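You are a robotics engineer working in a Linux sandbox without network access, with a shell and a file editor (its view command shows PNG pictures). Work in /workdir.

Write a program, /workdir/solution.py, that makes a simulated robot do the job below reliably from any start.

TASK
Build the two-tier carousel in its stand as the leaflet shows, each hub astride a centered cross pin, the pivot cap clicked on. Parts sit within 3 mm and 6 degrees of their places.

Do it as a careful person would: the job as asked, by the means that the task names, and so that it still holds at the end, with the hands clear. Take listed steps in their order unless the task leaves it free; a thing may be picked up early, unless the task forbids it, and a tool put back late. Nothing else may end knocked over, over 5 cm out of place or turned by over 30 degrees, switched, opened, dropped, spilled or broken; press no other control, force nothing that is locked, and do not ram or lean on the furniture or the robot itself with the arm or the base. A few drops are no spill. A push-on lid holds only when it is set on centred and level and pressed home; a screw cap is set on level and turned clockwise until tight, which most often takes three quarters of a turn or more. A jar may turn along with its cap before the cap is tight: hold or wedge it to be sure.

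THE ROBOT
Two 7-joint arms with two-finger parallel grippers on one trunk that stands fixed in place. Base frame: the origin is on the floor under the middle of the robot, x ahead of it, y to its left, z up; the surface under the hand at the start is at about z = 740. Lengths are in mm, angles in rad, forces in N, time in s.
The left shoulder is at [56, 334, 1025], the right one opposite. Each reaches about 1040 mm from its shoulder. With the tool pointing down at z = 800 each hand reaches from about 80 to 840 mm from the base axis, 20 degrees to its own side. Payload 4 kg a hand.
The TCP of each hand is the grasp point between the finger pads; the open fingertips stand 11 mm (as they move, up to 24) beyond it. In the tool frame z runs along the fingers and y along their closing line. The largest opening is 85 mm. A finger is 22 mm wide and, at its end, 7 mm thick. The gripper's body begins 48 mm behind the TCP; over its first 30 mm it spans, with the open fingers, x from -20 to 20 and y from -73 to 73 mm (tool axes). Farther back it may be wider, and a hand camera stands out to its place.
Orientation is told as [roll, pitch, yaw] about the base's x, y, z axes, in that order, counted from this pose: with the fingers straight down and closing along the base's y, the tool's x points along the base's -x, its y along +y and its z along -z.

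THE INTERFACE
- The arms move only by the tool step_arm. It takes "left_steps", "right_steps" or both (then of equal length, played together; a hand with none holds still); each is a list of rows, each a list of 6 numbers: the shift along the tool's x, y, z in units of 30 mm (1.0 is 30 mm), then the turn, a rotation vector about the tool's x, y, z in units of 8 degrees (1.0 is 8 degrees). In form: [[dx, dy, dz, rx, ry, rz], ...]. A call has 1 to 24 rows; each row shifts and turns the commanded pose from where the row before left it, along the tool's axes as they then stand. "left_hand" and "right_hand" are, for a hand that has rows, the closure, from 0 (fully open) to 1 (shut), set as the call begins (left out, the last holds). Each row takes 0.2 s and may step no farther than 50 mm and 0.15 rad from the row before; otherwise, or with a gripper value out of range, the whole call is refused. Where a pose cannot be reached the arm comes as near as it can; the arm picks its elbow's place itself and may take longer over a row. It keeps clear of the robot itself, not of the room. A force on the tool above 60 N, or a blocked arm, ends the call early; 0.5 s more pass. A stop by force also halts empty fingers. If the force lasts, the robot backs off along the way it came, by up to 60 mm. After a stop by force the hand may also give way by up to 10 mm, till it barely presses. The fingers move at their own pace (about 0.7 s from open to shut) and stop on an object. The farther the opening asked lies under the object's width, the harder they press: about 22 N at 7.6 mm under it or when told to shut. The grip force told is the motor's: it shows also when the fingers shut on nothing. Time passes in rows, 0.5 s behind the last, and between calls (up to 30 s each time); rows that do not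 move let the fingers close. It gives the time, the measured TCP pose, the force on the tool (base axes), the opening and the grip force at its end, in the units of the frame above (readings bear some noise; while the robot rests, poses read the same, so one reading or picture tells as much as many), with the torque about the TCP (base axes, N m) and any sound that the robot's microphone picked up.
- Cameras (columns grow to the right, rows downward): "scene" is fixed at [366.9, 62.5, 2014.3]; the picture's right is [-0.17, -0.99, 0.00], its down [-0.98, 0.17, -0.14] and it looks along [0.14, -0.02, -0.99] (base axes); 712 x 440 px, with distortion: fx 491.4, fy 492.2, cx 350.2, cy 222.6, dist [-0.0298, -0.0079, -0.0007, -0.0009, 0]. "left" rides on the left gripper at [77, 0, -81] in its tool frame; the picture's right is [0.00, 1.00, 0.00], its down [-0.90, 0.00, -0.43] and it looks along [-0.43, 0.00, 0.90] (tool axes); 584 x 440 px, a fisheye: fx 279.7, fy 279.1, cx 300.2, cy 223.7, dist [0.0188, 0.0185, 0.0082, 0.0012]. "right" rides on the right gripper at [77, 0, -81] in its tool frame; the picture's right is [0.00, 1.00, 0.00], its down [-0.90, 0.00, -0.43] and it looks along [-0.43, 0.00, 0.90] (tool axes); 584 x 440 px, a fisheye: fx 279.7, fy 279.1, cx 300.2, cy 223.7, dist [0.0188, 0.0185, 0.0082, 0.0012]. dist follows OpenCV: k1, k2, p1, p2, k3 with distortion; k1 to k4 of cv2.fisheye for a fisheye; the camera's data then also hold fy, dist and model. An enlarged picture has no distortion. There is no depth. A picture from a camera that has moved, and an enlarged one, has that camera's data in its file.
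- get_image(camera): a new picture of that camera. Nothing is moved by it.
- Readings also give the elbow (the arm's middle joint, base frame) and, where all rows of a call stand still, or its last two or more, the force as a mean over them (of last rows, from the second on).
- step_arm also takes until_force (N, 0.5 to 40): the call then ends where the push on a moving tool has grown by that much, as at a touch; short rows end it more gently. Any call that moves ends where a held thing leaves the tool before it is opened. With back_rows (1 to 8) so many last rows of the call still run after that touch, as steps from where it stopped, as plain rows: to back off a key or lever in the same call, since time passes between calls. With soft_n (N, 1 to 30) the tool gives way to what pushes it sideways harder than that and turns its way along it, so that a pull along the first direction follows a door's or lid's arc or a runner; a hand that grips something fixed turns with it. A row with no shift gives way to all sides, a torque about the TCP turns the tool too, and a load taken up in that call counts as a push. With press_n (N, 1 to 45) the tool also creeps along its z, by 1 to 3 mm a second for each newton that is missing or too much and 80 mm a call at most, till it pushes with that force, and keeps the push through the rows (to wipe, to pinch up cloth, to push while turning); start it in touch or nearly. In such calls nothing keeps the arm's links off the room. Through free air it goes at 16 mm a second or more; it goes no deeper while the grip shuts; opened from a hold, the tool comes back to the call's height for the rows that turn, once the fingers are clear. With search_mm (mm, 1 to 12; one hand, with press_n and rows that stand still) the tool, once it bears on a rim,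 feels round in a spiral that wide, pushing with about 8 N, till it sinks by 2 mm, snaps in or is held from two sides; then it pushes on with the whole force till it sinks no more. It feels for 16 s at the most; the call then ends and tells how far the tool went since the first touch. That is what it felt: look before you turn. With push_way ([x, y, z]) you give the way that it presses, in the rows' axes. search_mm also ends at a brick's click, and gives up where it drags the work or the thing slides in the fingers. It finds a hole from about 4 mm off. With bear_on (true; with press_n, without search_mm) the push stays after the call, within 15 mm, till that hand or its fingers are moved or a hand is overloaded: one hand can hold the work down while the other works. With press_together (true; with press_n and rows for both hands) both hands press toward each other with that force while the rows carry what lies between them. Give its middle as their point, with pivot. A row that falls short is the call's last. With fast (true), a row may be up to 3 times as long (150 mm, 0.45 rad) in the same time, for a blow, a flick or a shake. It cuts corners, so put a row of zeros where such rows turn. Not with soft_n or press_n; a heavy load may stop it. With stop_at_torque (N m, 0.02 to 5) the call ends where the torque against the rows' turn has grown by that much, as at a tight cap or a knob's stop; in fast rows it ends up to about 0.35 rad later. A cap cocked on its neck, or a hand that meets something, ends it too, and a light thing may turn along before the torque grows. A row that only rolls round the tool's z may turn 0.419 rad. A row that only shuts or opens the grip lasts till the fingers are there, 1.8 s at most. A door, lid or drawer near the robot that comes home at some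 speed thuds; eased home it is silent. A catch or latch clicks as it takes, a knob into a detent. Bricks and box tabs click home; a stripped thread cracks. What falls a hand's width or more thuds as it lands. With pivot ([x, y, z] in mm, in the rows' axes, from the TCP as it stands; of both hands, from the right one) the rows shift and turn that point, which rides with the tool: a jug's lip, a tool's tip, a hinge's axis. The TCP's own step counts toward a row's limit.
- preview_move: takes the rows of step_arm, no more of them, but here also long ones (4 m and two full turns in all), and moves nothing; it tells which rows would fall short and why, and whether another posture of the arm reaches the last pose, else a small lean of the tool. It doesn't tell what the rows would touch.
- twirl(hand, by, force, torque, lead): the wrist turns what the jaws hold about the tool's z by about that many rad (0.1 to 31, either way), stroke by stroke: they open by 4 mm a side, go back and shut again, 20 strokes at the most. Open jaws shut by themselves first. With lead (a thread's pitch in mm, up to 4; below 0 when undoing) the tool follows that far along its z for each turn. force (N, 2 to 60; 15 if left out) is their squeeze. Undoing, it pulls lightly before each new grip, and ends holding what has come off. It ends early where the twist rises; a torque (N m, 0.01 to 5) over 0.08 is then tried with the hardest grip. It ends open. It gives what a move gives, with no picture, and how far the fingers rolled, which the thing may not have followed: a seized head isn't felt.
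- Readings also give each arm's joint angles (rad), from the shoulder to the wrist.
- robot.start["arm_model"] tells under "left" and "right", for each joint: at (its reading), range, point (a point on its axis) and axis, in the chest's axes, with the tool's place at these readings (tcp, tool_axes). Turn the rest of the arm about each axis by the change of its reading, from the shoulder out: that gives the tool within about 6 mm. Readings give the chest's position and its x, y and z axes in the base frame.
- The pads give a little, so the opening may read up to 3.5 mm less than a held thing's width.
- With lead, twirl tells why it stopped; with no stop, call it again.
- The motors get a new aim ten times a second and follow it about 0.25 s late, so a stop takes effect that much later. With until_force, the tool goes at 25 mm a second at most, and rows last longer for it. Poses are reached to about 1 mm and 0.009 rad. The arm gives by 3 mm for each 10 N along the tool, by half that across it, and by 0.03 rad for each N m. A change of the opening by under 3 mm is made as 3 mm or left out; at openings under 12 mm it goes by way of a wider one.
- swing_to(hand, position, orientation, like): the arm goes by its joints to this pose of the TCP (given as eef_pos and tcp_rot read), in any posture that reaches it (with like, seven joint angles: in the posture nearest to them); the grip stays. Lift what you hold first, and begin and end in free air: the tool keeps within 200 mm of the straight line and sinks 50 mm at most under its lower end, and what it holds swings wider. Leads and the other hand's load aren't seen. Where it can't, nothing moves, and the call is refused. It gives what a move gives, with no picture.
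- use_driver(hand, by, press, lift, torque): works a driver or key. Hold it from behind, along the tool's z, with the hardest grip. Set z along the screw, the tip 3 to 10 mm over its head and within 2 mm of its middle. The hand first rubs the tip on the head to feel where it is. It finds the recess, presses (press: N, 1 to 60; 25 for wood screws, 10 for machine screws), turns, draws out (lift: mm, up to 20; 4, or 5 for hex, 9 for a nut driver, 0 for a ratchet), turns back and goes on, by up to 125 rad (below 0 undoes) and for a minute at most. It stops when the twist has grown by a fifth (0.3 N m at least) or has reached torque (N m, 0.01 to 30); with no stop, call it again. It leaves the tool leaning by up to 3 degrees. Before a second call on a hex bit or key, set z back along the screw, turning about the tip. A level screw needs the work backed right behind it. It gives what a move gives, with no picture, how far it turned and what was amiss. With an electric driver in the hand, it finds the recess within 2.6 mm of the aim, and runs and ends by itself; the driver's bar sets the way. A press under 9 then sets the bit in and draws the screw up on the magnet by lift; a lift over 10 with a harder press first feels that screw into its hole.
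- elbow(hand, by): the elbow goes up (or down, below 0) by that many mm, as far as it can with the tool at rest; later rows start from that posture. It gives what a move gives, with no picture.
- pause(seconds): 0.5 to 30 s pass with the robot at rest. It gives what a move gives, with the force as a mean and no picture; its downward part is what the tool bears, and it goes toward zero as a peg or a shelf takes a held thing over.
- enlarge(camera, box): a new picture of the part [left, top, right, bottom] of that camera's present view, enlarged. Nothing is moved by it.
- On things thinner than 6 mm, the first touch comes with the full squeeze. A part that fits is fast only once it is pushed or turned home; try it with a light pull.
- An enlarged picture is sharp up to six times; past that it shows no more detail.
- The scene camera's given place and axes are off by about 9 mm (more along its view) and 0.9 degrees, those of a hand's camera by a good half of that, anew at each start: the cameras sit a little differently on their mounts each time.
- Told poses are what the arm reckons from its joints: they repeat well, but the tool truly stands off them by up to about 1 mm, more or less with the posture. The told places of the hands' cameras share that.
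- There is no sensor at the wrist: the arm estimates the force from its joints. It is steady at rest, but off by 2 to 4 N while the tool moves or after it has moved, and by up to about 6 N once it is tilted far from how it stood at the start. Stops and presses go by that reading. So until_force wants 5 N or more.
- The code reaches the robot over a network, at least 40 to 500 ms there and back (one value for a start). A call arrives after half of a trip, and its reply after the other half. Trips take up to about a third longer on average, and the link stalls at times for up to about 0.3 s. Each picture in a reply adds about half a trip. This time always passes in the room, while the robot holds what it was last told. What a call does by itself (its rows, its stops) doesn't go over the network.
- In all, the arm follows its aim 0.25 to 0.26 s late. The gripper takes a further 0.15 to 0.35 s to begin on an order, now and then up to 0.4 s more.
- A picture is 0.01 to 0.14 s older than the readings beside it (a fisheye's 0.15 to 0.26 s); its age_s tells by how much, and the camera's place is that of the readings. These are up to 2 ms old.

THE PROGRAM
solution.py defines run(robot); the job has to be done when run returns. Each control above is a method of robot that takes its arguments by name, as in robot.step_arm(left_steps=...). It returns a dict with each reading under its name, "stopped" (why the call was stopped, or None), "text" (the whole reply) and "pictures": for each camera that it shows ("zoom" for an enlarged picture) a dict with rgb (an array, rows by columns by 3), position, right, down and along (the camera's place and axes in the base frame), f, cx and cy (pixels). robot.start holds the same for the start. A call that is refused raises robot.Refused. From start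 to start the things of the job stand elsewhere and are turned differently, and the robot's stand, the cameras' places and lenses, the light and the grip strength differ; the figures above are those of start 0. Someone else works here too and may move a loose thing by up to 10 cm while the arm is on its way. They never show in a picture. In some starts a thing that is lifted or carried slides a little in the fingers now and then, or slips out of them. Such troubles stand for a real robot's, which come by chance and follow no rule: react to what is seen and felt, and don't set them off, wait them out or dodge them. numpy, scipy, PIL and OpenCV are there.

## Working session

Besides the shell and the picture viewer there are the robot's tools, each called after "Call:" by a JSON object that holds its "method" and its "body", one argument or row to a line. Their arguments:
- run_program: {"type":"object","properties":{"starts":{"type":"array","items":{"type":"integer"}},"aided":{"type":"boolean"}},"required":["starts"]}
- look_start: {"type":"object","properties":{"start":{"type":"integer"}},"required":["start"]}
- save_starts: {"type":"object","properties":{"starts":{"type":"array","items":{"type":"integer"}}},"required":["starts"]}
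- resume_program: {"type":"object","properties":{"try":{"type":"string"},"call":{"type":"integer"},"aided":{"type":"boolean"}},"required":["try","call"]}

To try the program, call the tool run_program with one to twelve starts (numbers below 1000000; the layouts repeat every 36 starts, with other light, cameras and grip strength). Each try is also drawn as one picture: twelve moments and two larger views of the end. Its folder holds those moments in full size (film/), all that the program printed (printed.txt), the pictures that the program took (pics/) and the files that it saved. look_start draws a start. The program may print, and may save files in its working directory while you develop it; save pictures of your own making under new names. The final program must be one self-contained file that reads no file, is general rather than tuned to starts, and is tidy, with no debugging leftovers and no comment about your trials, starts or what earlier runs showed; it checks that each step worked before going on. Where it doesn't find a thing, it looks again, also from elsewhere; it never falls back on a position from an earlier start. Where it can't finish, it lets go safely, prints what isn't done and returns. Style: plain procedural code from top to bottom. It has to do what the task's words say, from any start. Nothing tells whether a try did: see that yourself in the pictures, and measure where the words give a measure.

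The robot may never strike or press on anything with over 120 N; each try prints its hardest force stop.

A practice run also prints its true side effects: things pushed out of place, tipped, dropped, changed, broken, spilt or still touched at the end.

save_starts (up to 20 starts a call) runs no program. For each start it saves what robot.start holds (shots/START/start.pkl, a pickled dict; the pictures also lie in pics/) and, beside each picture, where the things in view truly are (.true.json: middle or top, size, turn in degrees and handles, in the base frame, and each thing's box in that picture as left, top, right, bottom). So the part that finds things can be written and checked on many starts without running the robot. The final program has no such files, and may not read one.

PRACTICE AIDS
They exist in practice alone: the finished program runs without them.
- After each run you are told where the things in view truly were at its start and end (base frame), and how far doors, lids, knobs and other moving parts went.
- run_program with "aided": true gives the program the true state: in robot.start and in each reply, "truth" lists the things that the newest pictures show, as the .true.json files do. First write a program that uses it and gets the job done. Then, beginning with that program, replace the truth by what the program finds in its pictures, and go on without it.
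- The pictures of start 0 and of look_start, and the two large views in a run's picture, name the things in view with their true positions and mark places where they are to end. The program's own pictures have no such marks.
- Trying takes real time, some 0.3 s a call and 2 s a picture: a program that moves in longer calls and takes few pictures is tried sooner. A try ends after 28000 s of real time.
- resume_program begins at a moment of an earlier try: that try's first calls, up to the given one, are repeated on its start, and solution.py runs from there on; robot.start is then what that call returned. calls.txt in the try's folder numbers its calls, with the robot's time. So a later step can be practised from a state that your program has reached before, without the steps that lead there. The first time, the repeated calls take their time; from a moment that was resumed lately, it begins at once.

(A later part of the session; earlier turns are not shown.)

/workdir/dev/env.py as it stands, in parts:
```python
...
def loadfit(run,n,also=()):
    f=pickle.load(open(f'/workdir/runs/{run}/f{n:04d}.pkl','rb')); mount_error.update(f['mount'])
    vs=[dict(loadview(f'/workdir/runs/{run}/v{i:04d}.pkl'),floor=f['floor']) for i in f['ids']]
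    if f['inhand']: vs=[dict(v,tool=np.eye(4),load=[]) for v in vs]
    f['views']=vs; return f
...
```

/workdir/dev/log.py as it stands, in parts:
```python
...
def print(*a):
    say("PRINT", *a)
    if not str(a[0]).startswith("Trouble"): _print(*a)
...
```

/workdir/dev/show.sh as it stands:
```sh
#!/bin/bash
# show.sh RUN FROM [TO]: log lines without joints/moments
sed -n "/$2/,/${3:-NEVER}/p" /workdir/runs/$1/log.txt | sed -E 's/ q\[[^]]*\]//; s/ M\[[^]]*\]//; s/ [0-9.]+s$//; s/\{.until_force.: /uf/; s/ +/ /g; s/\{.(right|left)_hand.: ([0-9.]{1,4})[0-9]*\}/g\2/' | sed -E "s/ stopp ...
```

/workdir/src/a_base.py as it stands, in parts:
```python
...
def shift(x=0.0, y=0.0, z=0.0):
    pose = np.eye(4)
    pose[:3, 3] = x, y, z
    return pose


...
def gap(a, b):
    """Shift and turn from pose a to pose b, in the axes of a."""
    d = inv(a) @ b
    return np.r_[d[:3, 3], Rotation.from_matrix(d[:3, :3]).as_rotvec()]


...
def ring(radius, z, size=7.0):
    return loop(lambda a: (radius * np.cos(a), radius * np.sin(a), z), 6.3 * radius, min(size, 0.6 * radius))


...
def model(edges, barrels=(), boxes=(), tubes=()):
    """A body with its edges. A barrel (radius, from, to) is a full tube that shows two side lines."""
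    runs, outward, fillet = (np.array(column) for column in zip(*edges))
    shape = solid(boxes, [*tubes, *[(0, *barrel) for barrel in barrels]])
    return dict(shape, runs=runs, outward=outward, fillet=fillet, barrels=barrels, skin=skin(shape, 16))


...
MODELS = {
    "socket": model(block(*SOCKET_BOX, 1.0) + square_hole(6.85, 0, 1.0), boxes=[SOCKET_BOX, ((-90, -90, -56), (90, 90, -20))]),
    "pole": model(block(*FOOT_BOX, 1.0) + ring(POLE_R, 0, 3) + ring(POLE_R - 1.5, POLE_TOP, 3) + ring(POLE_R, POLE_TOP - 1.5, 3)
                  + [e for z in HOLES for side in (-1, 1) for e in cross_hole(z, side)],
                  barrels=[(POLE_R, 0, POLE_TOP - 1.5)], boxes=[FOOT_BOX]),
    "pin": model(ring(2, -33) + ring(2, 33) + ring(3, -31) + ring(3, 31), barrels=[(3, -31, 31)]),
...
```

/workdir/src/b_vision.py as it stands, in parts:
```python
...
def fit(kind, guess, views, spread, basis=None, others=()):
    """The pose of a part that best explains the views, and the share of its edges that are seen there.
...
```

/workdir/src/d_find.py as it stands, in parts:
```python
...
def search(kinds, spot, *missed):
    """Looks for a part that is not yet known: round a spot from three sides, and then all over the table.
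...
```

```bash
cd /workdir; dev/show.sh 026_start40 "RESULT pin 1 19" "SNAPSHOT hub1 " | grep -v "swing " | head -120
```

```text
RESULT pin 1 19.07 [ -0.38 -0.16 -19.07 -0.14 0.26 0.25]
>> regrasp right pin 1
 #193 t284 step_ r n10 uf8} p[443.8, -84.9, 852.7] F[-0.9, 0.9, 1.8] w22.1 
 #194 t285 step_ r n2 uf8} p[448.4, -86.2, 849.2] F[-2.7, 1.2, 2.1] w22.1 
 #196 t287 step_ r n1 p[447.5, -87.0, 848.5] F[-1.5, 1.8, 1.9] w22.1 
 #198 t289 step_ r n1 g1.0 p[447.5, -86.9, 848.5] F[-1.6, 2.2, 1.9] w6.0 
>> feed right
 #199 t290 step_ r n3 uf10} p[460.7, -83.7, 848.5] F[-1.7, 1.1, 0.4] w6.0 
 #200 t292 step_ r n4 uf7} p[464.8, -82.8, 849.0] F[-6.7, 0.1, 4.5] w6.0 
 fit23 pin INHAND v[202] s=0.50 d=[-0.39 -0.1 0.83 -0.01 0.02 -0.01] [-16.8 -0.1 37.94] rpy [-47.98 -0. 89.99]
 fit24 pole v[202] s=0.73 d=[0.16 0. 0.03 0. 0. 0. ] [504.88 -85.99 796.08] rpy [-0.3 -0.11 11.56]
 #203 t294 step_ r n1 g0.74 p[465.2, -82.5, 848.9] F[-3.0, 0.6, 1.7] w22.1 
>> misfit right pin 1
 #204 t297 step_ r n11 uf10} p[428.6, -66.1, 878.3] F[-1.3, 0.4, 1.4] w22.1 
 #205 t298 step_ r n2 p[423.5, -43.2, 857.9] F[-2.1, 1.3, 1.9] w22.1 
 #208 t301 step_ r n3 p[433.2, -88.5, 897.2] F[-1.8, 2.5, 1.7] w22.1 
 #211 t303 step_ r n2 p[428.4, -65.8, 877.3] F[-1.5, 0.8, 0.2] w22.1 
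 fit25 pole v[207, 210] s=0.69 d=[-0.49 0.13 -0.12 0.06 -0.01 -0.02] [504.37 -85.95 795.96] rpy [-0.24 -0.12 11.54]
 fit26 pin v[207, 210] s=0.43 d=[-0.1 -0.6 1.18 -0.16 0.1 0. ] [505.11 -85.94 835.8 ] rpy [ 89.55 40.12 101.39]
RESULT pin 1 0.82 [-0.76 0.44 0.82 -0.26 -0.04 0.23]
SNAPSHOT pin1 call 211
===== hub 1
>> recover
>> fetch hub 1
>> hover hub 1
 #212 t305 step_ r n1 g0.41 p[428.4, -65.9, 877.4] F[-1.8, 0.6, 1.0] w49.9 
 #215 t315 step_ r n2 p[706.6, -236.9, 857.8] F[0.9, 1.3, 1.4] w49.9 
 #218 t318 step_ r n3 p[766.1, -233.1, 857.0] F[-1.6, 1.5, 1.2] w49.9 
 #221 t320 step_ r n2 p[737.2, -235.4, 857.7] F[0.0, 0.6, 1.9] w49.9 
 fit27 hub v[217, 220] s=0.67 d=[ 0.28 0.76 -0.09 0.02 0.01 -0.18] [ 736.59 -226.56 759.57] rpy [ 0.06 -0.01 2.78]
 #222 t322 step_ r n6 uf7} p[736.9, -233.9, 832.5] F[0.7, -0.2, 2.6] w49.9 
 fit28 hub v[224] s=0.69 d=[ 0.02 0.11 0.08 0. 0. -0. ] [ 736.61 -226.45 759.65] rpy [ 0.07 -0.01 2.77]
 #225 t326 step_ r n8 uf8} p[736.9, -233.7, 802.2] F[0.6, 0.8, 1.6] w49.9 
 fit29 hub v[227] s=0.68 d=[-0.05 0.12 0.5 -0.02 -0. 0.01] [ 736.56 -226.33 760.15] rpy [ 0.05 -0.01 2.78]
 #228 t329 step_ r n1 g0.76 p[737.0, -233.7, 802.8] F[0.4, 0.7, 1.5] w29.9 
 #229 t330 step_ r n7 uf15} p[736.7, -233.6, 827.3] F[-0.5, 1.2, 0.1] w29.9 
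 #230 t332 step_ r n4 p[736.7, -233.9, 883.1] F[0.8, 1.2, 1.4] w29.9 
SNAPSHOT hub1_held call 230
>> present right
>> feed right
 #233 t337 step_ r n1 uf10} p[504.9, -92.0, 1138.3] F[1.2, -0.2, 1.7] w29.9 
 #234 t338 step_ r n2 p[475.7, -97.9, 1137.9] F[0.0, 0.7, 1.0] w29.9 
 #237 t340 step_ r n3 p[533.7, -85.6, 1137.4] F[-0.1, 0.7, 0.8] w29.9 
 fit30 hub INHAND v[239] s=0.68 d=[-0.19 0.04 0.16 -0.02 -0.31 -0. ] [23.06 0.02 36.57] rpy [138.31 0.02 -90.01]
 fit31 pole v[236, 239] s=0.54 d=[ 0.38 -0.05 -0.25 0.1 0.08 0. ] [504.76 -85.93 795.71] rpy [-0.13 -0.04 11.54]
 #240 t343 step_ r n2 p[505.7, -92.4, 1129.7] F[0.8, 1.6, 0.8] w29.9 
>> enter right 243.4
 #241 t344 step_ r n3 uf8} p[505.7, -92.1, 1120.2] F[-0.9, 1.1, 0.3] w29.9 
 #243 t347 step_ r n7 uf7} p[505.7, -92.2, 1111.7] F[0.2, 1.0, 2.6] w29.9 
 fit32 hub INHAND v[245] s=0.65 d=[-0.03 0.05 0.02 -0. -0.07 -0. ] [23.04 0.07 36.56] rpy [138.38 0.02 -90.01]
 fit33 pole v[245] s=0.80 d=[-0.05 0.03 -0. -0.01 -0.02 0. ] [504.71 -85.91 795.71] rpy [-0.14 -0.06 11.54]
 #246 t354 step_ r n24 uf10} p[505.7, -92.1, 992.3] F[1.9, 1.7, 1.4] w29.9 
 #247 t358 step_ r n19 uf10} p[506.7, -92.7, 898.2] F[1.4, 0.3, 1.6] w29.9 
 fit34 hub INHAND v[249] s=0.68 d=[ 0.24 0.04 -0.2 0.02 0.02 -0. ] [23. 0.12 36.86] rpy [138.36 0.01 -90. ]
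 fit35 pole v[249] s=0.69 d=[ 0.12 0.54 0.02 -0.01 0.08 0. ] [504.71 -85.36 795.73] rpy [-0.15 0.01 11.54]
 #250 t361 step_ r n1 p[506.2, -92.3, 890.6] F[0.5, 0.3, 2.0] w29.9 
>> enter right 6.4
 #251 t362 step_ r n3 uf8} p[505.8, -92.4, 880.8] F[-0.3, 1.1, 1.2] w29.9 
 #253 t364 step_ r n1 p[506.1, -92.3, 882.3] F[0.7, 1.6, 1.5] w29.9 
 #255 t367 step_ r n7 uf7} p[506.3, -92.3, 874.2] F[2.0, 1.7, 1.2] w29.9 
 fit36 hub INHAND v[257] s=0.65 d=[ 0.14 0.03 -0.06 0. -0.01 -0.01] [22.93 0.15 37.01] rpy [138.38 0.01 -89.99]
 fit37 pole v[257] s=0.52 d=[-0.22 0.01 -0. -0. -0.01 0. ] [504.49 -85.4 795.73] rpy [-0.15 0. 11.54]
 #258 t369 step_ r n1 uf7} p[506.3, -92.3, 874.1] F[1.7, 1.9, 3.6] w29.9 
 fit38 hub INHAND v[260] s=0.66 d=[ 0.12 0.02 -0.14 0. 0.04 -0.01] [22.95 0.18 37.18] rpy [138.34 0.01 -89.98]
 fit39 pole v[260] s=0.56 d=[-0.08 0.02 -0. -0. -0. 0. ] [504.41 -85.39 795.73] rpy [-0.15 -0. 11.54]
 #261 t372 step_ r n1 g0.41 p[506.4, -92.4, 872.9] F[2.0, 0.5, 2.7] w50.4 
>> misfit right hub 1
 #262 t374 step_ r n10 uf10} p[513.8, -125.3, 910.0] F[0.5, 0.7, 2.5] w50.4 
 #263 t375 step_ r n2 p[483.5, -131.0, 909.7] F[0.8, 0.5, 2.4] w50.4 
 #266 t378 step_ r n3 p[542.1, -118.6, 908.5] F[1.1, 1.6, 1.6] w50.4 
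 #269 t380 step_ r n2 p[512.9, -125.1, 909.9] F[0.9, 0.9, 1.8] w50.4 
 fit40 pole v[265, 268] s=0.64 d=[0.1 0.03 0.28 0.02 0.08 0. ] [504.5 -85.35 796.02] rpy [-0.13 0.08 11.54]
 fit41 hub v[265, 268] s=0.67 d=[ 0.08 -0.38 0.03 -0.1 -0.05 -0.11] [504.9 -85.19 831.39] rpy [-0.03 0.03 11.4 ]
 fit42 hub v[265, 268] s=0.67 d=[ 0.37 -0.4 -6.52 -0.35 -0.01 -0.33] [504.98 -85.58 831.49] rpy [-0.49 0.07 11.21]
RESULT hub 1 0.19 [ 0.37 -0.01 -0.23 0.1 -0.05 -0.14]
SNAPSHOT hub1 call 269
```

```bash
cd /workdir; dev/show.sh 026_start40 "===== pin 1" "RESULT pin 1 19" | grep "fit" ; cat dev/fits.py; cat dev/env.py
```

```text
 fit12 pin v[150, 153] s=0.63 d=[ 0.31 -0.59 -0.36 -0.03 -0. -0.1 ] [ 725.62 -523.56 774.71] rpy [89.92 -0. 2.69]
 fit13 pin v[157] s=0.67 d=[-0.02 -0.02 0.11 -0.02 -0. -0.01] [ 725.59 -523.57 774.82] rpy [89.9 -0. 2.68]
 fit14 pin v[160] s=0.67 d=[ 0.19 0.02 -0.01 0.01 0. -0.02] [ 725.79 -523.55 774.81] rpy [89.91 -0. 2.65]
 fit15 pin INHAND v[173] s=0.67 d=[ 0.07 0.07 -0.18 0.01 -0.11 0. ] [ 0.02 0.07 22.82] rpy [-48.11 -0. 90.01]
 fit16 pole v[170, 173] s=0.57 d=[ 0.13 -0.04 -0.06 -0.04 -0. 0. ] [504.74 -86.16 796.1 ] rpy [-0.51 -0.1 11.59]
 fit17 pin INHAND v[179] s=0.66 d=[ 0. 0.01 0.05 -0. -0.05 0. ] [-0.02 0.08 22.85] rpy [-48.16 -0. 90.01]
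 fit18 pole v[179] s=0.67 d=[0.11 0.08 0.02 0. 0. 0. ] [504.83 -86.06 796.12] rpy [-0.51 -0.1 11.59]
 fit19 pin INHAND v[183] s=0.63 d=[-0.01 -0.03 0.11 -0.01 -0.03 -0. ] [-0.11 0.05 22.92] rpy [-48.19 0.01 90. ]
 fit20 pole v[183] s=0.75 d=[ 0.63 -0.1 0.12 0.01 0.01 0. ] [505.46 -86.03 796.25] rpy [-0.5 -0.09 11.59]
>> misfit right pin 1
 fit21 pole v[188, 191] s=0.67 d=[-0.72 0.16 -0.2 0.19 -0.02 -0.03] [504.73 -86.02 796.05] rpy [-0.3 -0.11 11.56]
 fit22 pin v[188, 191] s=0.41 d=[ 0. -0.31 2.2 0.12 0.13 0. ] [486. -90.04 835.13] rpy [ 89.94 40.17 101.81]
"""fits.py run size n1 n2 ... : overlays of the logged fits (n.k = only view k)"""
exec(open('/workdir/dev/env.py').read())
run,size=sys.argv[1],int(sys.argv[2]); ims=[]
for a in sys.argv[3:]:
    if a[0]=='v': ims.append(overlay([],loadview(f'/workdir/runs/{run}/v{int(a[1:]):04d}.pkl'),size,a)); continue
    n,_,k=a.partition('.'); f=loadfit(run,int(n))
    for v in (f['views'] if not k else [f['views'][int(k)]]): ims.append(overlay([(f['kind'],f['pose'],f['others'])],v,size,f"fit{n} {f['kind']} v{v['id']} {f['support']:.2f}"))
sheet(ims,min(len(ims),max(1,1760//size)))
import glob,pickle,time,sys,json
for _f in sorted(glob.glob('/workdir/src/*.py')): exec(compile(open(_f).read(),_f,'exec'))
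np.set_printoptions(suppress=True,precision=2,linewidth=170)
def desc(T): return f"{np.round(T[:3,3],2)} rpy {np.round(Rotation.from_matrix(T[:3,:3]).as_euler('xyz',degrees=True),2)}"
def sheet(ims,cols,out='/workdir/dev/m.png'):
    ims=list(ims); h=max(i.shape[0] for i in ims); w=max(i.shape[1] for i in ims)
    ims=[np.pad(i,((0,h-i.shape[0]),(0,w-i.shape[1]),(0,0))) for i in ims]
    while len(ims)%cols: ims.append(ims[0]*0)
    cv2.imwrite(out,np.vstack([np.hstack(ims[i:i+cols]) for i in range(0,len(ims),cols)]))
def picture(v):
    return np.clip((np.exp(v['image'])-12)*(150/np.percentile(np.exp(v['image']),70)),0,255).astype(np.uint8)[...,::-1].copy()
def overlay(things,v,size=None,text=''):
    im=picture(v)
    for (kind,pose,others),col in zip(things,[(0,0,255),(0,255,0),(255,0,0),(0,255,255)]*9):
        runs=visible_edges(kind,pose,v,others)
        for run in project(v,runs)[0]:
            for p in run[1::4]: cv2.circle(im,tuple(int(round(c*8)) for c in p),9,col,-1,cv2.LINE_AA,3)
    im=im[::-1,::-1].copy()
    im=cv2.resize(im,(size,size),interpolation=cv2.INTER_AREA) if size else im
    cv2.putText(im,text,(3,12),0,0.42,(0,255,255),1)
    return im
def offline(n=0):
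    s=pickle.load(open(f'/workdir/shots/{n}/start.pkl','rb')); now.update(s)
    for h in HANDS: learn_arm(h,s); opening[h]=85; mount_error[h]=np.zeros(6)
    return s
def loadview(f):
    v=pickle.load(open(f,'rb')); v.setdefault('load',[]); v['image']=np.log(cv2.imdecode(v['image'],cv2.IMREAD_COLOR).astype(np.float32)+12); return v
def loadviews(run): return [loadview(f) for f in sorted(glob.glob(f'/workdir/runs/{run}/v0*.pkl'))]
def loadstate(f):
    s=pickle.load(open(f,'rb')); session.update(s['session'])
    for k in ("parts", "held", "aim", "opening", "arms", "mount_error"): globals()[k].clear(); globals()[k].update(s[k])
    furniture[:]=s['furniture']; fitted.clear(); fitted.update(s.get('fitted',{})); job.update(s.get('job',{}))
def loadfit(run,n,also=()):
    f=pickle.load(open(f'/workdir/runs/{run}/f{n:04d}.pkl','rb')); mount_error.update(f['mount'])
    vs=[dict(loadview(f'/workdir/runs/{run}/v{i:04d}.pkl'),floor=f['floor']) for i in f['ids']]
    if f['inhand']: vs=[dict(v,tool=np.eye(4),load=[]) for v in vs]
    f['views']=vs; return f
import re
def state(run,tag):
    loadstate(f'/workdir/runs/{run}/s_{tag}.pkl'); n=pickle.load(open(f'/workdir/runs/{run}/s_{tag}.pkl','rb'))['n']
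    for l in open(f'/workdir/runs/{run}/log.txt'):
        m=re.match(r'\s+#(\d+) t\d+ \S+ (\w) .*q\[([^\]]*)\]',l)
        if m and int(m[1])<=n:
            h={'r':'right','l':'left'}[m[2]]; now[h+'_joint angles']=np.array(m[3].split(),float)
    for h in HANDS:
        now[h+'_eef_pos']=aim[h][:3,3]; now[h+'_tcp_rot']=Rotation.from_matrix((aim[h]@lean(0))[:3,:3]).as_euler('xyz')
```

```bash
cd /workdir; python3 dev/fits.py 026_start40 584 22 23 26 v202
```

```text
(no output)
```

View /workdir/dev/m.png

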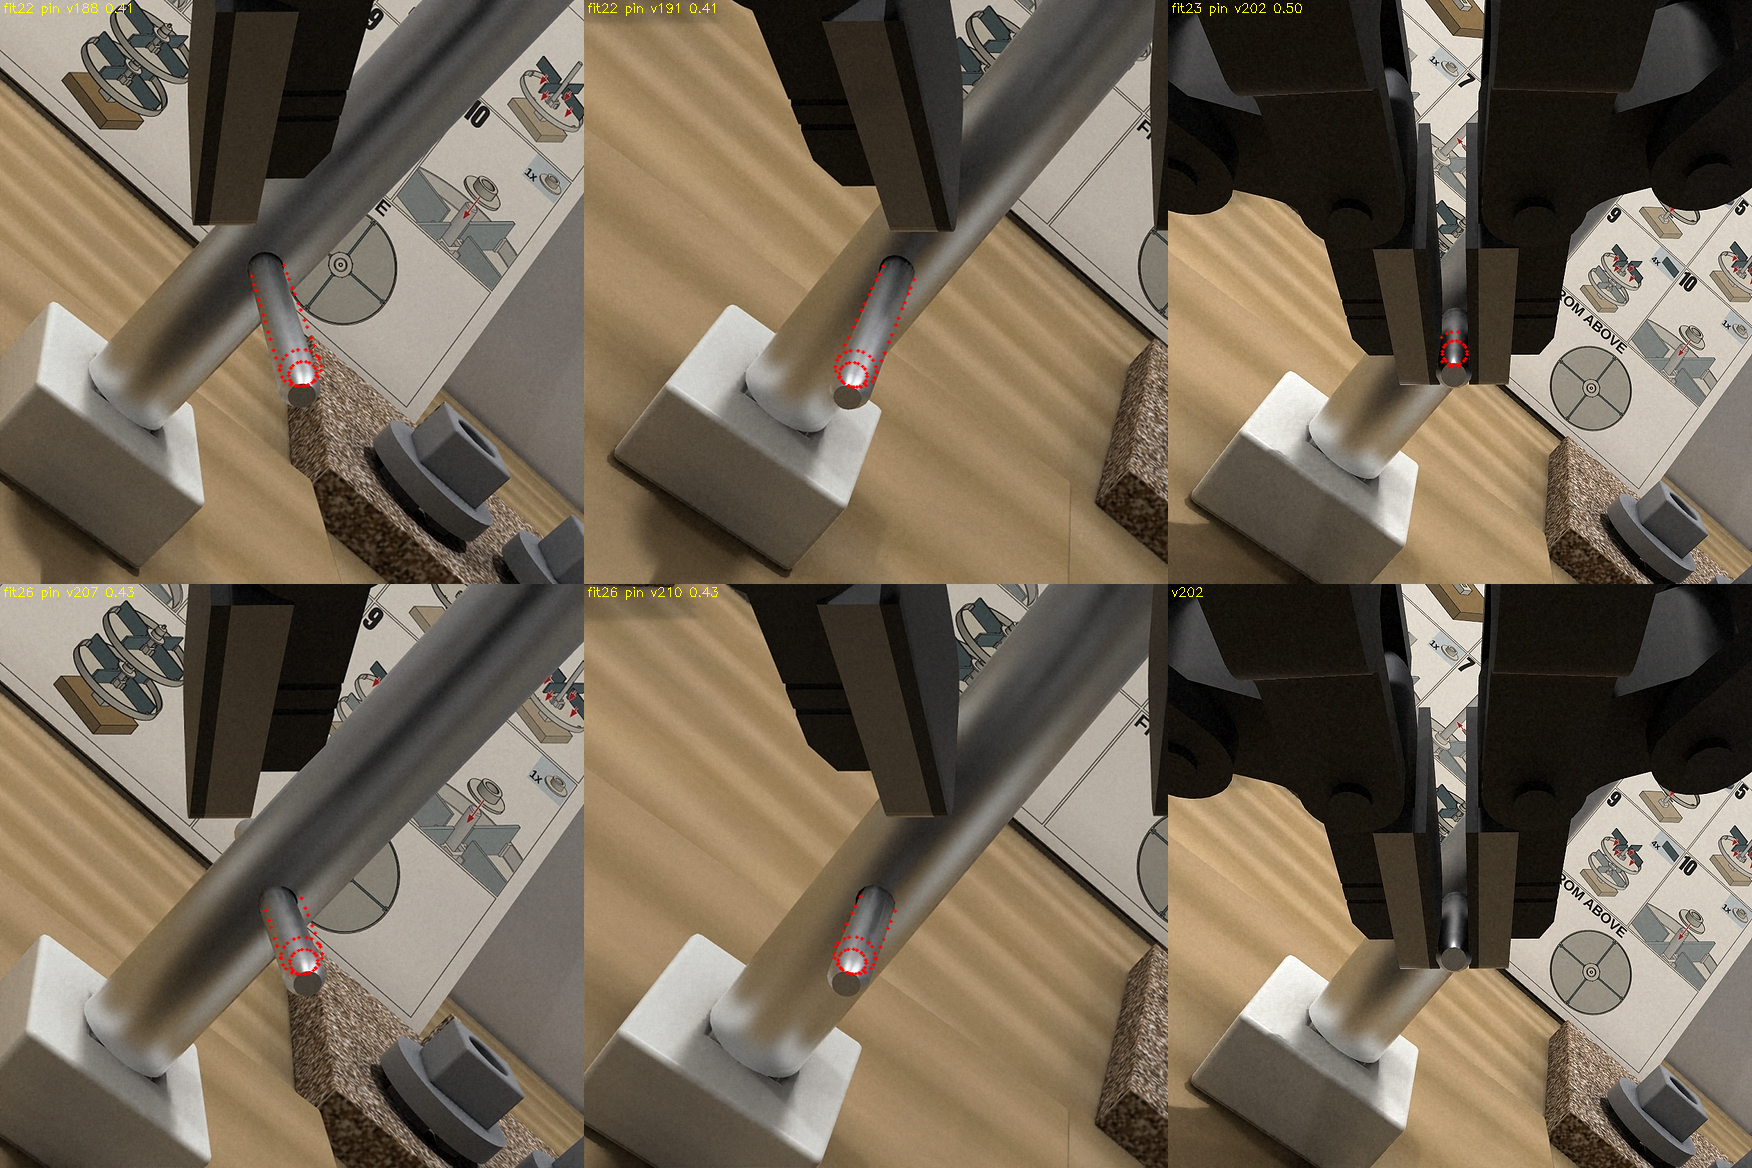

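```bash
cd /workdir; cat > dev/t_pin3.py <<'E'
exec(open('/workdir/dev/env.py').read())
import sys
variant=sys.argv[1]
if variant=='b': MODELS['pin']=model(2*(ring(2,-33)+ring(2,33)), barrels=[(3,-31,31)])
if variant=='c': MODELS['pin']=model(2*(ring(2,-33)+ring(2,33))+ring(3,-31)+ring(3,31), barrels=[(3,-31,31)])
if variant=='d': MODELS['pin']=model(ring(2,-33)+ring(2,33), barrels=[(3,-31,31)])
for run in sorted(glob.glob('/workdir/runs/02[56]_*')):
    run=run.split('/')[-1]; lines=open(f'/workdir/runs/{run}/log.txt').read().splitlines()
    for i,l in enumerate(lines):
        if l.startswith('RESULT pin'):
            n=int(re.search(r'fit(\d+)',lines[i-1])[1]); f=loadfit(run,n)
            out=[]
            for dz in (-5,-2.5,0,2.5,5):
                p,s=fit('pin',f['pose']@shift(z=dz),f['views'],f['spread'],None,f['others'])
                out.append(f"{gap(f['pose'],p)[2]:5.1f}/{s:.2f}")
            print(run[-7:],n,l[7:18].ljust(12),f"{f['support']:.2f} {gap(f['guess'],f['pose'])[2]:5.1f} |",*out,flush=True)
E
(OMP_NUM_THREADS=1 python3 dev/t_pin3.py a > /tmp/a.txt &  OMP_NUM_THREADS=1 python3 dev/t_pin3.py c > /tmp/c.txt; wait); paste -d'|' /tmp/a.txt <(cut -d'|' -f2 /tmp/c.txt)
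```

```text
start36 22 pin 1 21.1   0.68  -0.2 |  -6.0/0.38  -0.3/0.67   0.0/0.68   0.3/0.67   7.3/0.45|  -6.0/0.34  -0.2/0.71   0.0/0.72   0.2/0.72   0.5/0.70
start36 26 pin 1 0.4 [  0.65   0.1 |  -0.9/0.53  -0.3/0.63   0.1/0.65   0.5/0.63   7.3/0.36|  -0.5/0.63  -0.2/0.69   0.1/0.69   0.4/0.69   0.6/0.66
start36 138 pin 2 22.1   0.60  -0.4 |  -1.2/0.48  -0.2/0.61   0.3/0.64   0.6/0.64   1.0/0.61|  -0.3/0.61   0.1/0.67   0.3/0.68   0.6/0.68   0.9/0.66
start36 142 pin 2 0.44   0.65  -0.4 |  -0.9/0.54  -0.5/0.63  -0.0/0.65   0.3/0.64   0.8/0.59|  -0.7/0.62  -0.4/0.68  -0.1/0.70   0.2/0.69   0.5/0.67
start38 22 pin 1 21.17  0.61  -0.2 |  -7.0/0.43  -0.6/0.63  -0.3/0.64   0.1/0.62   0.7/0.53|  -7.1/0.41  -0.6/0.67  -0.3/0.68  -0.1/0.66   0.2/0.61
start38 26 pin 1 0.23   0.56  -0.1 |  -6.3/0.35  -0.4/0.54  -0.0/0.56   0.4/0.55   2.6/0.37|  -6.3/0.36  -0.3/0.59  -0.0/0.60   0.3/0.59   0.6/0.56
start38 138 pin 2 23.34  0.57   0.1 |  -1.1/0.47  -0.3/0.53   0.2/0.58   0.6/0.58   6.6/0.44|  -0.6/0.52  -0.1/0.56   0.3/0.60   0.6/0.60   0.9/0.58
start38 142 pin 2 1.44   0.51   0.9 |  -3.6/0.33  -0.4/0.49   0.2/0.51   0.7/0.51   5.5/0.37|  -2.9/0.36  -0.2/0.52   0.2/0.54   0.5/0.54   5.5/0.37
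start41 22 pin 1 20.81  0.68   0.2 |  -7.1/0.47  -0.5/0.71  -0.2/0.71   0.1/0.70   5.4/0.42|  -0.7/0.74  -0.5/0.75  -0.3/0.75  -0.0/0.74   0.2/0.69
start41 26 pin 1 0.42   0.64  -0.8 |  -1.3/0.55  -0.6/0.63  -0.2/0.64   0.3/0.63   1.1/0.55|  -0.8/0.65  -0.4/0.68  -0.1/0.69   0.2/0.68   0.5/0.65
start41 138 pin 2 22.42  0.59  -0.7 |  -1.1/0.51  -0.3/0.60   0.1/0.62   0.5/0.62   0.9/0.59|  -0.6/0.58  -0.1/0.64   0.2/0.65   0.5/0.64   0.7/0.63
start41 142 pin 2 0.31   0.63   0.2 |  -1.9/0.54  -0.4/0.61   0.0/0.63   0.5/0.61   3.9/0.49|  -0.7/0.61  -0.3/0.64   0.0/0.65   0.4/0.64   1.6/0.52
start43 22 pin 1 21.83  0.63   0.5 |  -5.7/0.44  -0.5/0.61  -0.1/0.63   0.4/0.62   3.3/0.48|  -0.7/0.64  -0.3/0.67   0.0/0.68   0.3/0.68   0.6/0.62
start43 26 pin 1 1.1 [  0.62   0.5 |  -3.0/0.48  -0.4/0.58   0.1/0.62   0.6/0.60   1.3/0.48|  -0.6/0.63  -0.3/0.64   0.0/0.67   0.4/0.65   0.8/0.59
start43 138 pin 2 22.09  0.57   0.8 |  -5.6/0.39  -0.5/0.57  -0.1/0.58   0.4/0.57   1.0/0.48|  -0.7/0.61  -0.4/0.64  -0.1/0.64   0.2/0.63   0.7/0.57
start43 142 pin 2 0.34   0.64  -0.6 |  -1.1/0.54  -0.5/0.62  -0.0/0.65   0.4/0.63   0.8/0.58|  -0.7/0.63  -0.3/0.66   0.0/0.66   0.3/0.66   0.7/0.64
start46 22 pin 1 22.65  0.60  -1.1 |  -0.8/0.52  -0.3/0.61   0.1/0.62   0.4/0.62   6.7/0.43|  -0.4/0.61  -0.1/0.66   0.1/0.67   0.4/0.67   0.7/0.66
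start46 26 pin 1 0.18   0.65   0.5 |  -0.9/0.56  -0.4/0.64   0.1/0.65   0.5/0.63   7.2/0.39|  -0.6/0.65  -0.3/0.69   0.0/0.70   0.3/0.69   0.6/0.66
start46 138 pin 2 21.07  0.62   0.6 |  -0.6/0.55  -0.1/0.64   0.3/0.65   0.7/0.64   7.0/0.44|  -0.2/0.63   0.1/0.69   0.4/0.70   0.6/0.70   0.9/0.68
start46 142 pin 2 0.7 [  0.64  -0.7 |  -1.3/0.52  -0.6/0.63  -0.1/0.64   0.4/0.62   2.8/0.44|  -0.8/0.62  -0.5/0.68  -0.2/0.68   0.1/0.68   0.5/0.64
start48 22 pin 1 21.18  0.63   0.1 |  -7.1/0.48  -0.7/0.67  -0.3/0.67   0.1/0.66   4.9/0.44|  -0.9/0.70  -0.6/0.71  -0.4/0.71  -0.1/0.70   0.2/0.64
start48 26 pin 1 0.25   0.67  -0.6 |  -7.6/0.39  -0.5/0.67  -0.1/0.68   0.3/0.65   0.9/0.59|  -0.7/0.69  -0.4/0.72  -0.1/0.72   0.2/0.71   0.6/0.69
start48 144 pin 2 20.18  0.63   2.1 |  -0.8/0.59  -0.3/0.63   0.0/0.63   0.4/0.63   7.0/0.44|  -0.6/0.65  -0.3/0.66  -0.0/0.67   0.3/0.67   0.6/0.64
start48 148 pin 2 0.17   0.62   0.1 |  -1.2/0.49  -0.5/0.60   0.0/0.62   0.5/0.60   1.2/0.53|  -0.7/0.60  -0.3/0.66   0.0/0.67   0.4/0.66   0.7/0.63
start37 22 pin 1 22.87  0.63  -0.8 |  -6.4/0.39  -0.3/0.62   0.0/0.63   0.4/0.62   6.7/0.41|  -6.4/0.38  -0.2/0.65   0.0/0.66   0.3/0.66   0.6/0.64
start37 26 pin 1 0.58   0.61  -0.7 |  -0.9/0.50  -0.4/0.60   0.0/0.61   0.5/0.60   7.2/0.39|  -0.6/0.59  -0.3/0.65   0.0/0.66   0.4/0.65   0.8/0.62
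start37 151 pin 2 21.11  0.63  -0.0 |  -4.7/0.38  -0.2/0.63   0.2/0.65   0.6/0.64   1.0/0.61|  -0.4/0.62  -0.0/0.67   0.3/0.69   0.5/0.68   0.8/0.66
start37 155 pin 2 0.75   0.63   0.9 |  -1.0/0.53  -0.3/0.61   0.1/0.63   0.6/0.61   1.4/0.52|  -0.6/0.63  -0.3/0.66   0.1/0.67   0.4/0.66   0.8/0.62
start39 22 pin 1 22.2   0.50  -1.0 |  -2.6/0.40  -0.6/0.52   0.1/0.54   0.6/0.53   6.6/0.39|  -1.2/0.46  -0.3/0.53   0.1/0.55   0.5/0.54   0.9/0.51
start39 26 pin 1 1.02   0.55  -0.2 |  -2.9/0.38  -0.6/0.54  -0.1/0.55   0.5/0.55   1.1/0.49|  -1.0/0.49  -0.5/0.56  -0.1/0.57   0.3/0.56   0.7/0.54
start39 30 pin 1 0.24   0.55   0.3 |  -2.9/0.36  -0.5/0.51   0.1/0.55   0.7/0.54   3.4/0.39|  -1.0/0.48  -0.4/0.54   0.1/0.56   0.6/0.55   1.0/0.53
start39 142 pin 2 20.62  0.57   0.2 |  -1.9/0.47  -0.6/0.55  -0.0/0.57   0.4/0.55   4.8/0.38|  -1.7/0.50  -0.6/0.56  -0.1/0.56   0.3/0.55   4.9/0.37
start39 146 pin 2 0.45   0.63  -0.0 |  -3.4/0.43  -0.4/0.61   0.0/0.63   0.4/0.62   0.8/0.53|  -3.1/0.45  -0.2/0.64   0.0/0.65   0.3/0.64   0.6/0.59
start40 22 pin 1 19.07  0.41   2.2 |  -4.2/0.59  -3.7/0.62   1.0/0.40   2.3/0.45   4.8/0.43|  -3.8/0.64  -3.5/0.67   0.5/0.41   1.6/0.42   6.6/0.39
start40 26 pin 1 0.82   0.43   1.2 |  -5.0/0.63  -4.5/0.64   0.6/0.45   1.5/0.45   2.9/0.42|  -4.9/0.68  -4.6/0.69   0.6/0.46   1.3/0.46   3.0/0.41
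start40 141 pin 2 21.61  0.59   0.1 |  -0.4/0.54   0.1/0.62   0.4/0.64   0.8/0.63   6.4/0.44|   0.0/0.62   0.3/0.68   0.6/0.69   0.8/0.69   6.7/0.42
start40 145 pin 2 0.19   0.64   0.1 |  -3.0/0.50  -0.2/0.63   0.2/0.64   0.7/0.63   6.6/0.42|  -2.9/0.51  -0.1/0.69   0.2/0.70   0.5/0.70   0.8/0.67
start42 22 pin 1 22.44  0.62  -1.3 |  -3.5/0.40  -0.4/0.61   0.0/0.62   0.4/0.61   7.0/0.42|  -0.6/0.57  -0.3/0.62   0.0/0.63   0.3/0.62   0.6/0.60
start42 26 pin 1 0.22   0.50   0.1 |  -4.7/0.25  -0.5/0.48   0.1/0.50   0.6/0.49   3.3/0.38|  -3.7/0.37  -0.4/0.49   0.1/0.50   0.5/0.51   2.9/0.42
start42 142 pin 2 21.02  0.56   0.4 |  -4.9/0.34  -0.4/0.55   0.0/0.56   0.4/0.56   5.5/0.38|  -6.0/0.30  -0.3/0.57   0.0/0.58   0.4/0.57   6.6/0.39
start42 146 pin 2 0.21   0.58   0.2 |  -3.7/0.38  -0.4/0.57   0.0/0.58   0.5/0.55   2.7/0.38|  -0.8/0.54  -0.4/0.60  -0.0/0.61   0.3/0.59   0.8/0.54
start44 77 pin 1 22.3   0.53  -1.0 |  -3.3/0.37  -0.8/0.54  -0.1/0.57   0.4/0.55   7.4/0.46|  -1.1/0.48  -0.3/0.56  -0.0/0.56   0.3/0.56   7.4/0.44
start44 81 pin 1 0.8 [  0.53  -0.7 |  -1.8/0.40  -0.8/0.52  -0.2/0.54   0.3/0.50   4.2/0.38|  -1.0/0.50  -0.6/0.55  -0.3/0.55   0.1/0.53   3.0/0.42
start44 202 pin 2 22.8   0.50   1.5 |  -5.6/0.35  -0.5/0.49   0.1/0.50   0.6/0.48   3.4/0.31|  -7.6/0.38  -0.4/0.51  -0.0/0.52   0.4/0.50   1.1/0.40
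start44 206 pin 2 1.17   0.47   0.1 |  -4.0/0.30  -0.6/0.43   0.1/0.48   0.6/0.48   1.4/0.37|  -1.1/0.42  -0.3/0.46   0.1/0.49   0.5/0.49   0.9/0.46
start44 210 pin 2 0.35   0.48  -0.3 |  -3.5/0.29  -0.7/0.44  -0.0/0.48   0.5/0.47   3.3/0.37|  -1.3/0.39  -0.6/0.46  -0.1/0.49   0.3/0.49   0.8/0.45
start45 22 pin 1 22.76  0.58  -0.3 |  -1.5/0.46  -0.3/0.58   0.1/0.59   0.6/0.57   6.0/0.45|  -0.7/0.55  -0.2/0.62   0.2/0.62   0.5/0.61   0.8/0.58
start45 26 pin 1 0.33   0.52   0.2 |  -4.4/0.36  -0.5/0.50   0.1/0.52   0.7/0.51   6.2/0.40|  -4.5/0.37  -0.3/0.53   0.1/0.54   0.5/0.53   7.2/0.33
start45 138 pin 2 23.33  0.52  -0.8 |  -3.4/0.44  -0.4/0.50   0.1/0.52   0.6/0.50   1.3/0.45|  -3.4/0.43  -0.2/0.52   0.2/0.54   0.6/0.52   1.0/0.49
start45 142 pin 2 0.43   0.45   0.1 |  -2.6/0.32  -0.7/0.45  -0.1/0.47   0.6/0.45   3.2/0.38|  -1.2/0.40  -0.5/0.44  -0.1/0.45   0.4/0.44   3.1/0.39
start47 22 pin 1 22.12  0.71  -0.7 |  -0.6/0.64  -0.3/0.71   0.0/0.71   0.3/0.70   6.9/0.49|  -0.5/0.70  -0.2/0.74   0.0/0.75   0.3/0.74   0.5/0.72
start47 26 pin 1 0.24   0.66   0.0 |  -1.5/0.50  -0.4/0.64   0.1/0.66   0.5/0.65   1.1/0.56|  -0.6/0.62  -0.3/0.69   0.0/0.69   0.3/0.68   0.7/0.65
start47 138 pin 2 21.0   0.64   0.4 |  -6.9/0.43  -0.5/0.66  -0.2/0.67   0.2/0.65   4.6/0.40|  -0.8/0.69  -0.5/0.71  -0.3/0.71   0.0/0.70   0.3/0.65
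start47 142 pin 2 0.15   0.70  -0.2 |  -7.1/0.39  -0.4/0.67  -0.0/0.70   0.3/0.69   0.9/0.58|  -0.6/0.69  -0.3/0.72  -0.0/0.73   0.3/0.73   0.5/0.67
start49 22 pin 1 21.69  0.36   0.8 |  -5.9/0.45  -3.2/0.46   0.3/0.36   2.7/0.39   4.8/0.35|  -4.5/0.46  -1.8/0.34   1.2/0.37   2.9/0.42   3.8/0.41
start49 26 pin 1 3.09   0.59  -2.5 |  -3.4/0.40  -0.4/0.57   0.0/0.59   0.4/0.59   5.7/0.34|  -0.6/0.60  -0.3/0.63   0.0/0.64   0.3/0.64   2.2/0.56
start49 30 pin 1 0.29   0.54   0.3 |  -3.5/0.45  -0.4/0.52   0.1/0.54   0.7/0.53   6.6/0.36|  -0.7/0.55  -0.2/0.58   0.2/0.58   0.5/0.58   2.8/0.48
start49 142 pin 2 21.94  0.50   0.1 |  -2.7/0.38  -0.4/0.49   0.4/0.53   1.2/0.54   6.2/0.39|  -1.5/0.42   0.1/0.55   0.8/0.58   1.1/0.59   1.5/0.57
start49 146 pin 2 0.3 [  0.58   1.5 |  -3.4/0.39  -0.3/0.57   0.2/0.57   0.6/0.57   1.2/0.52|  -0.7/0.58  -0.3/0.61   0.2/0.61   0.4/0.63   0.8/0.60
```

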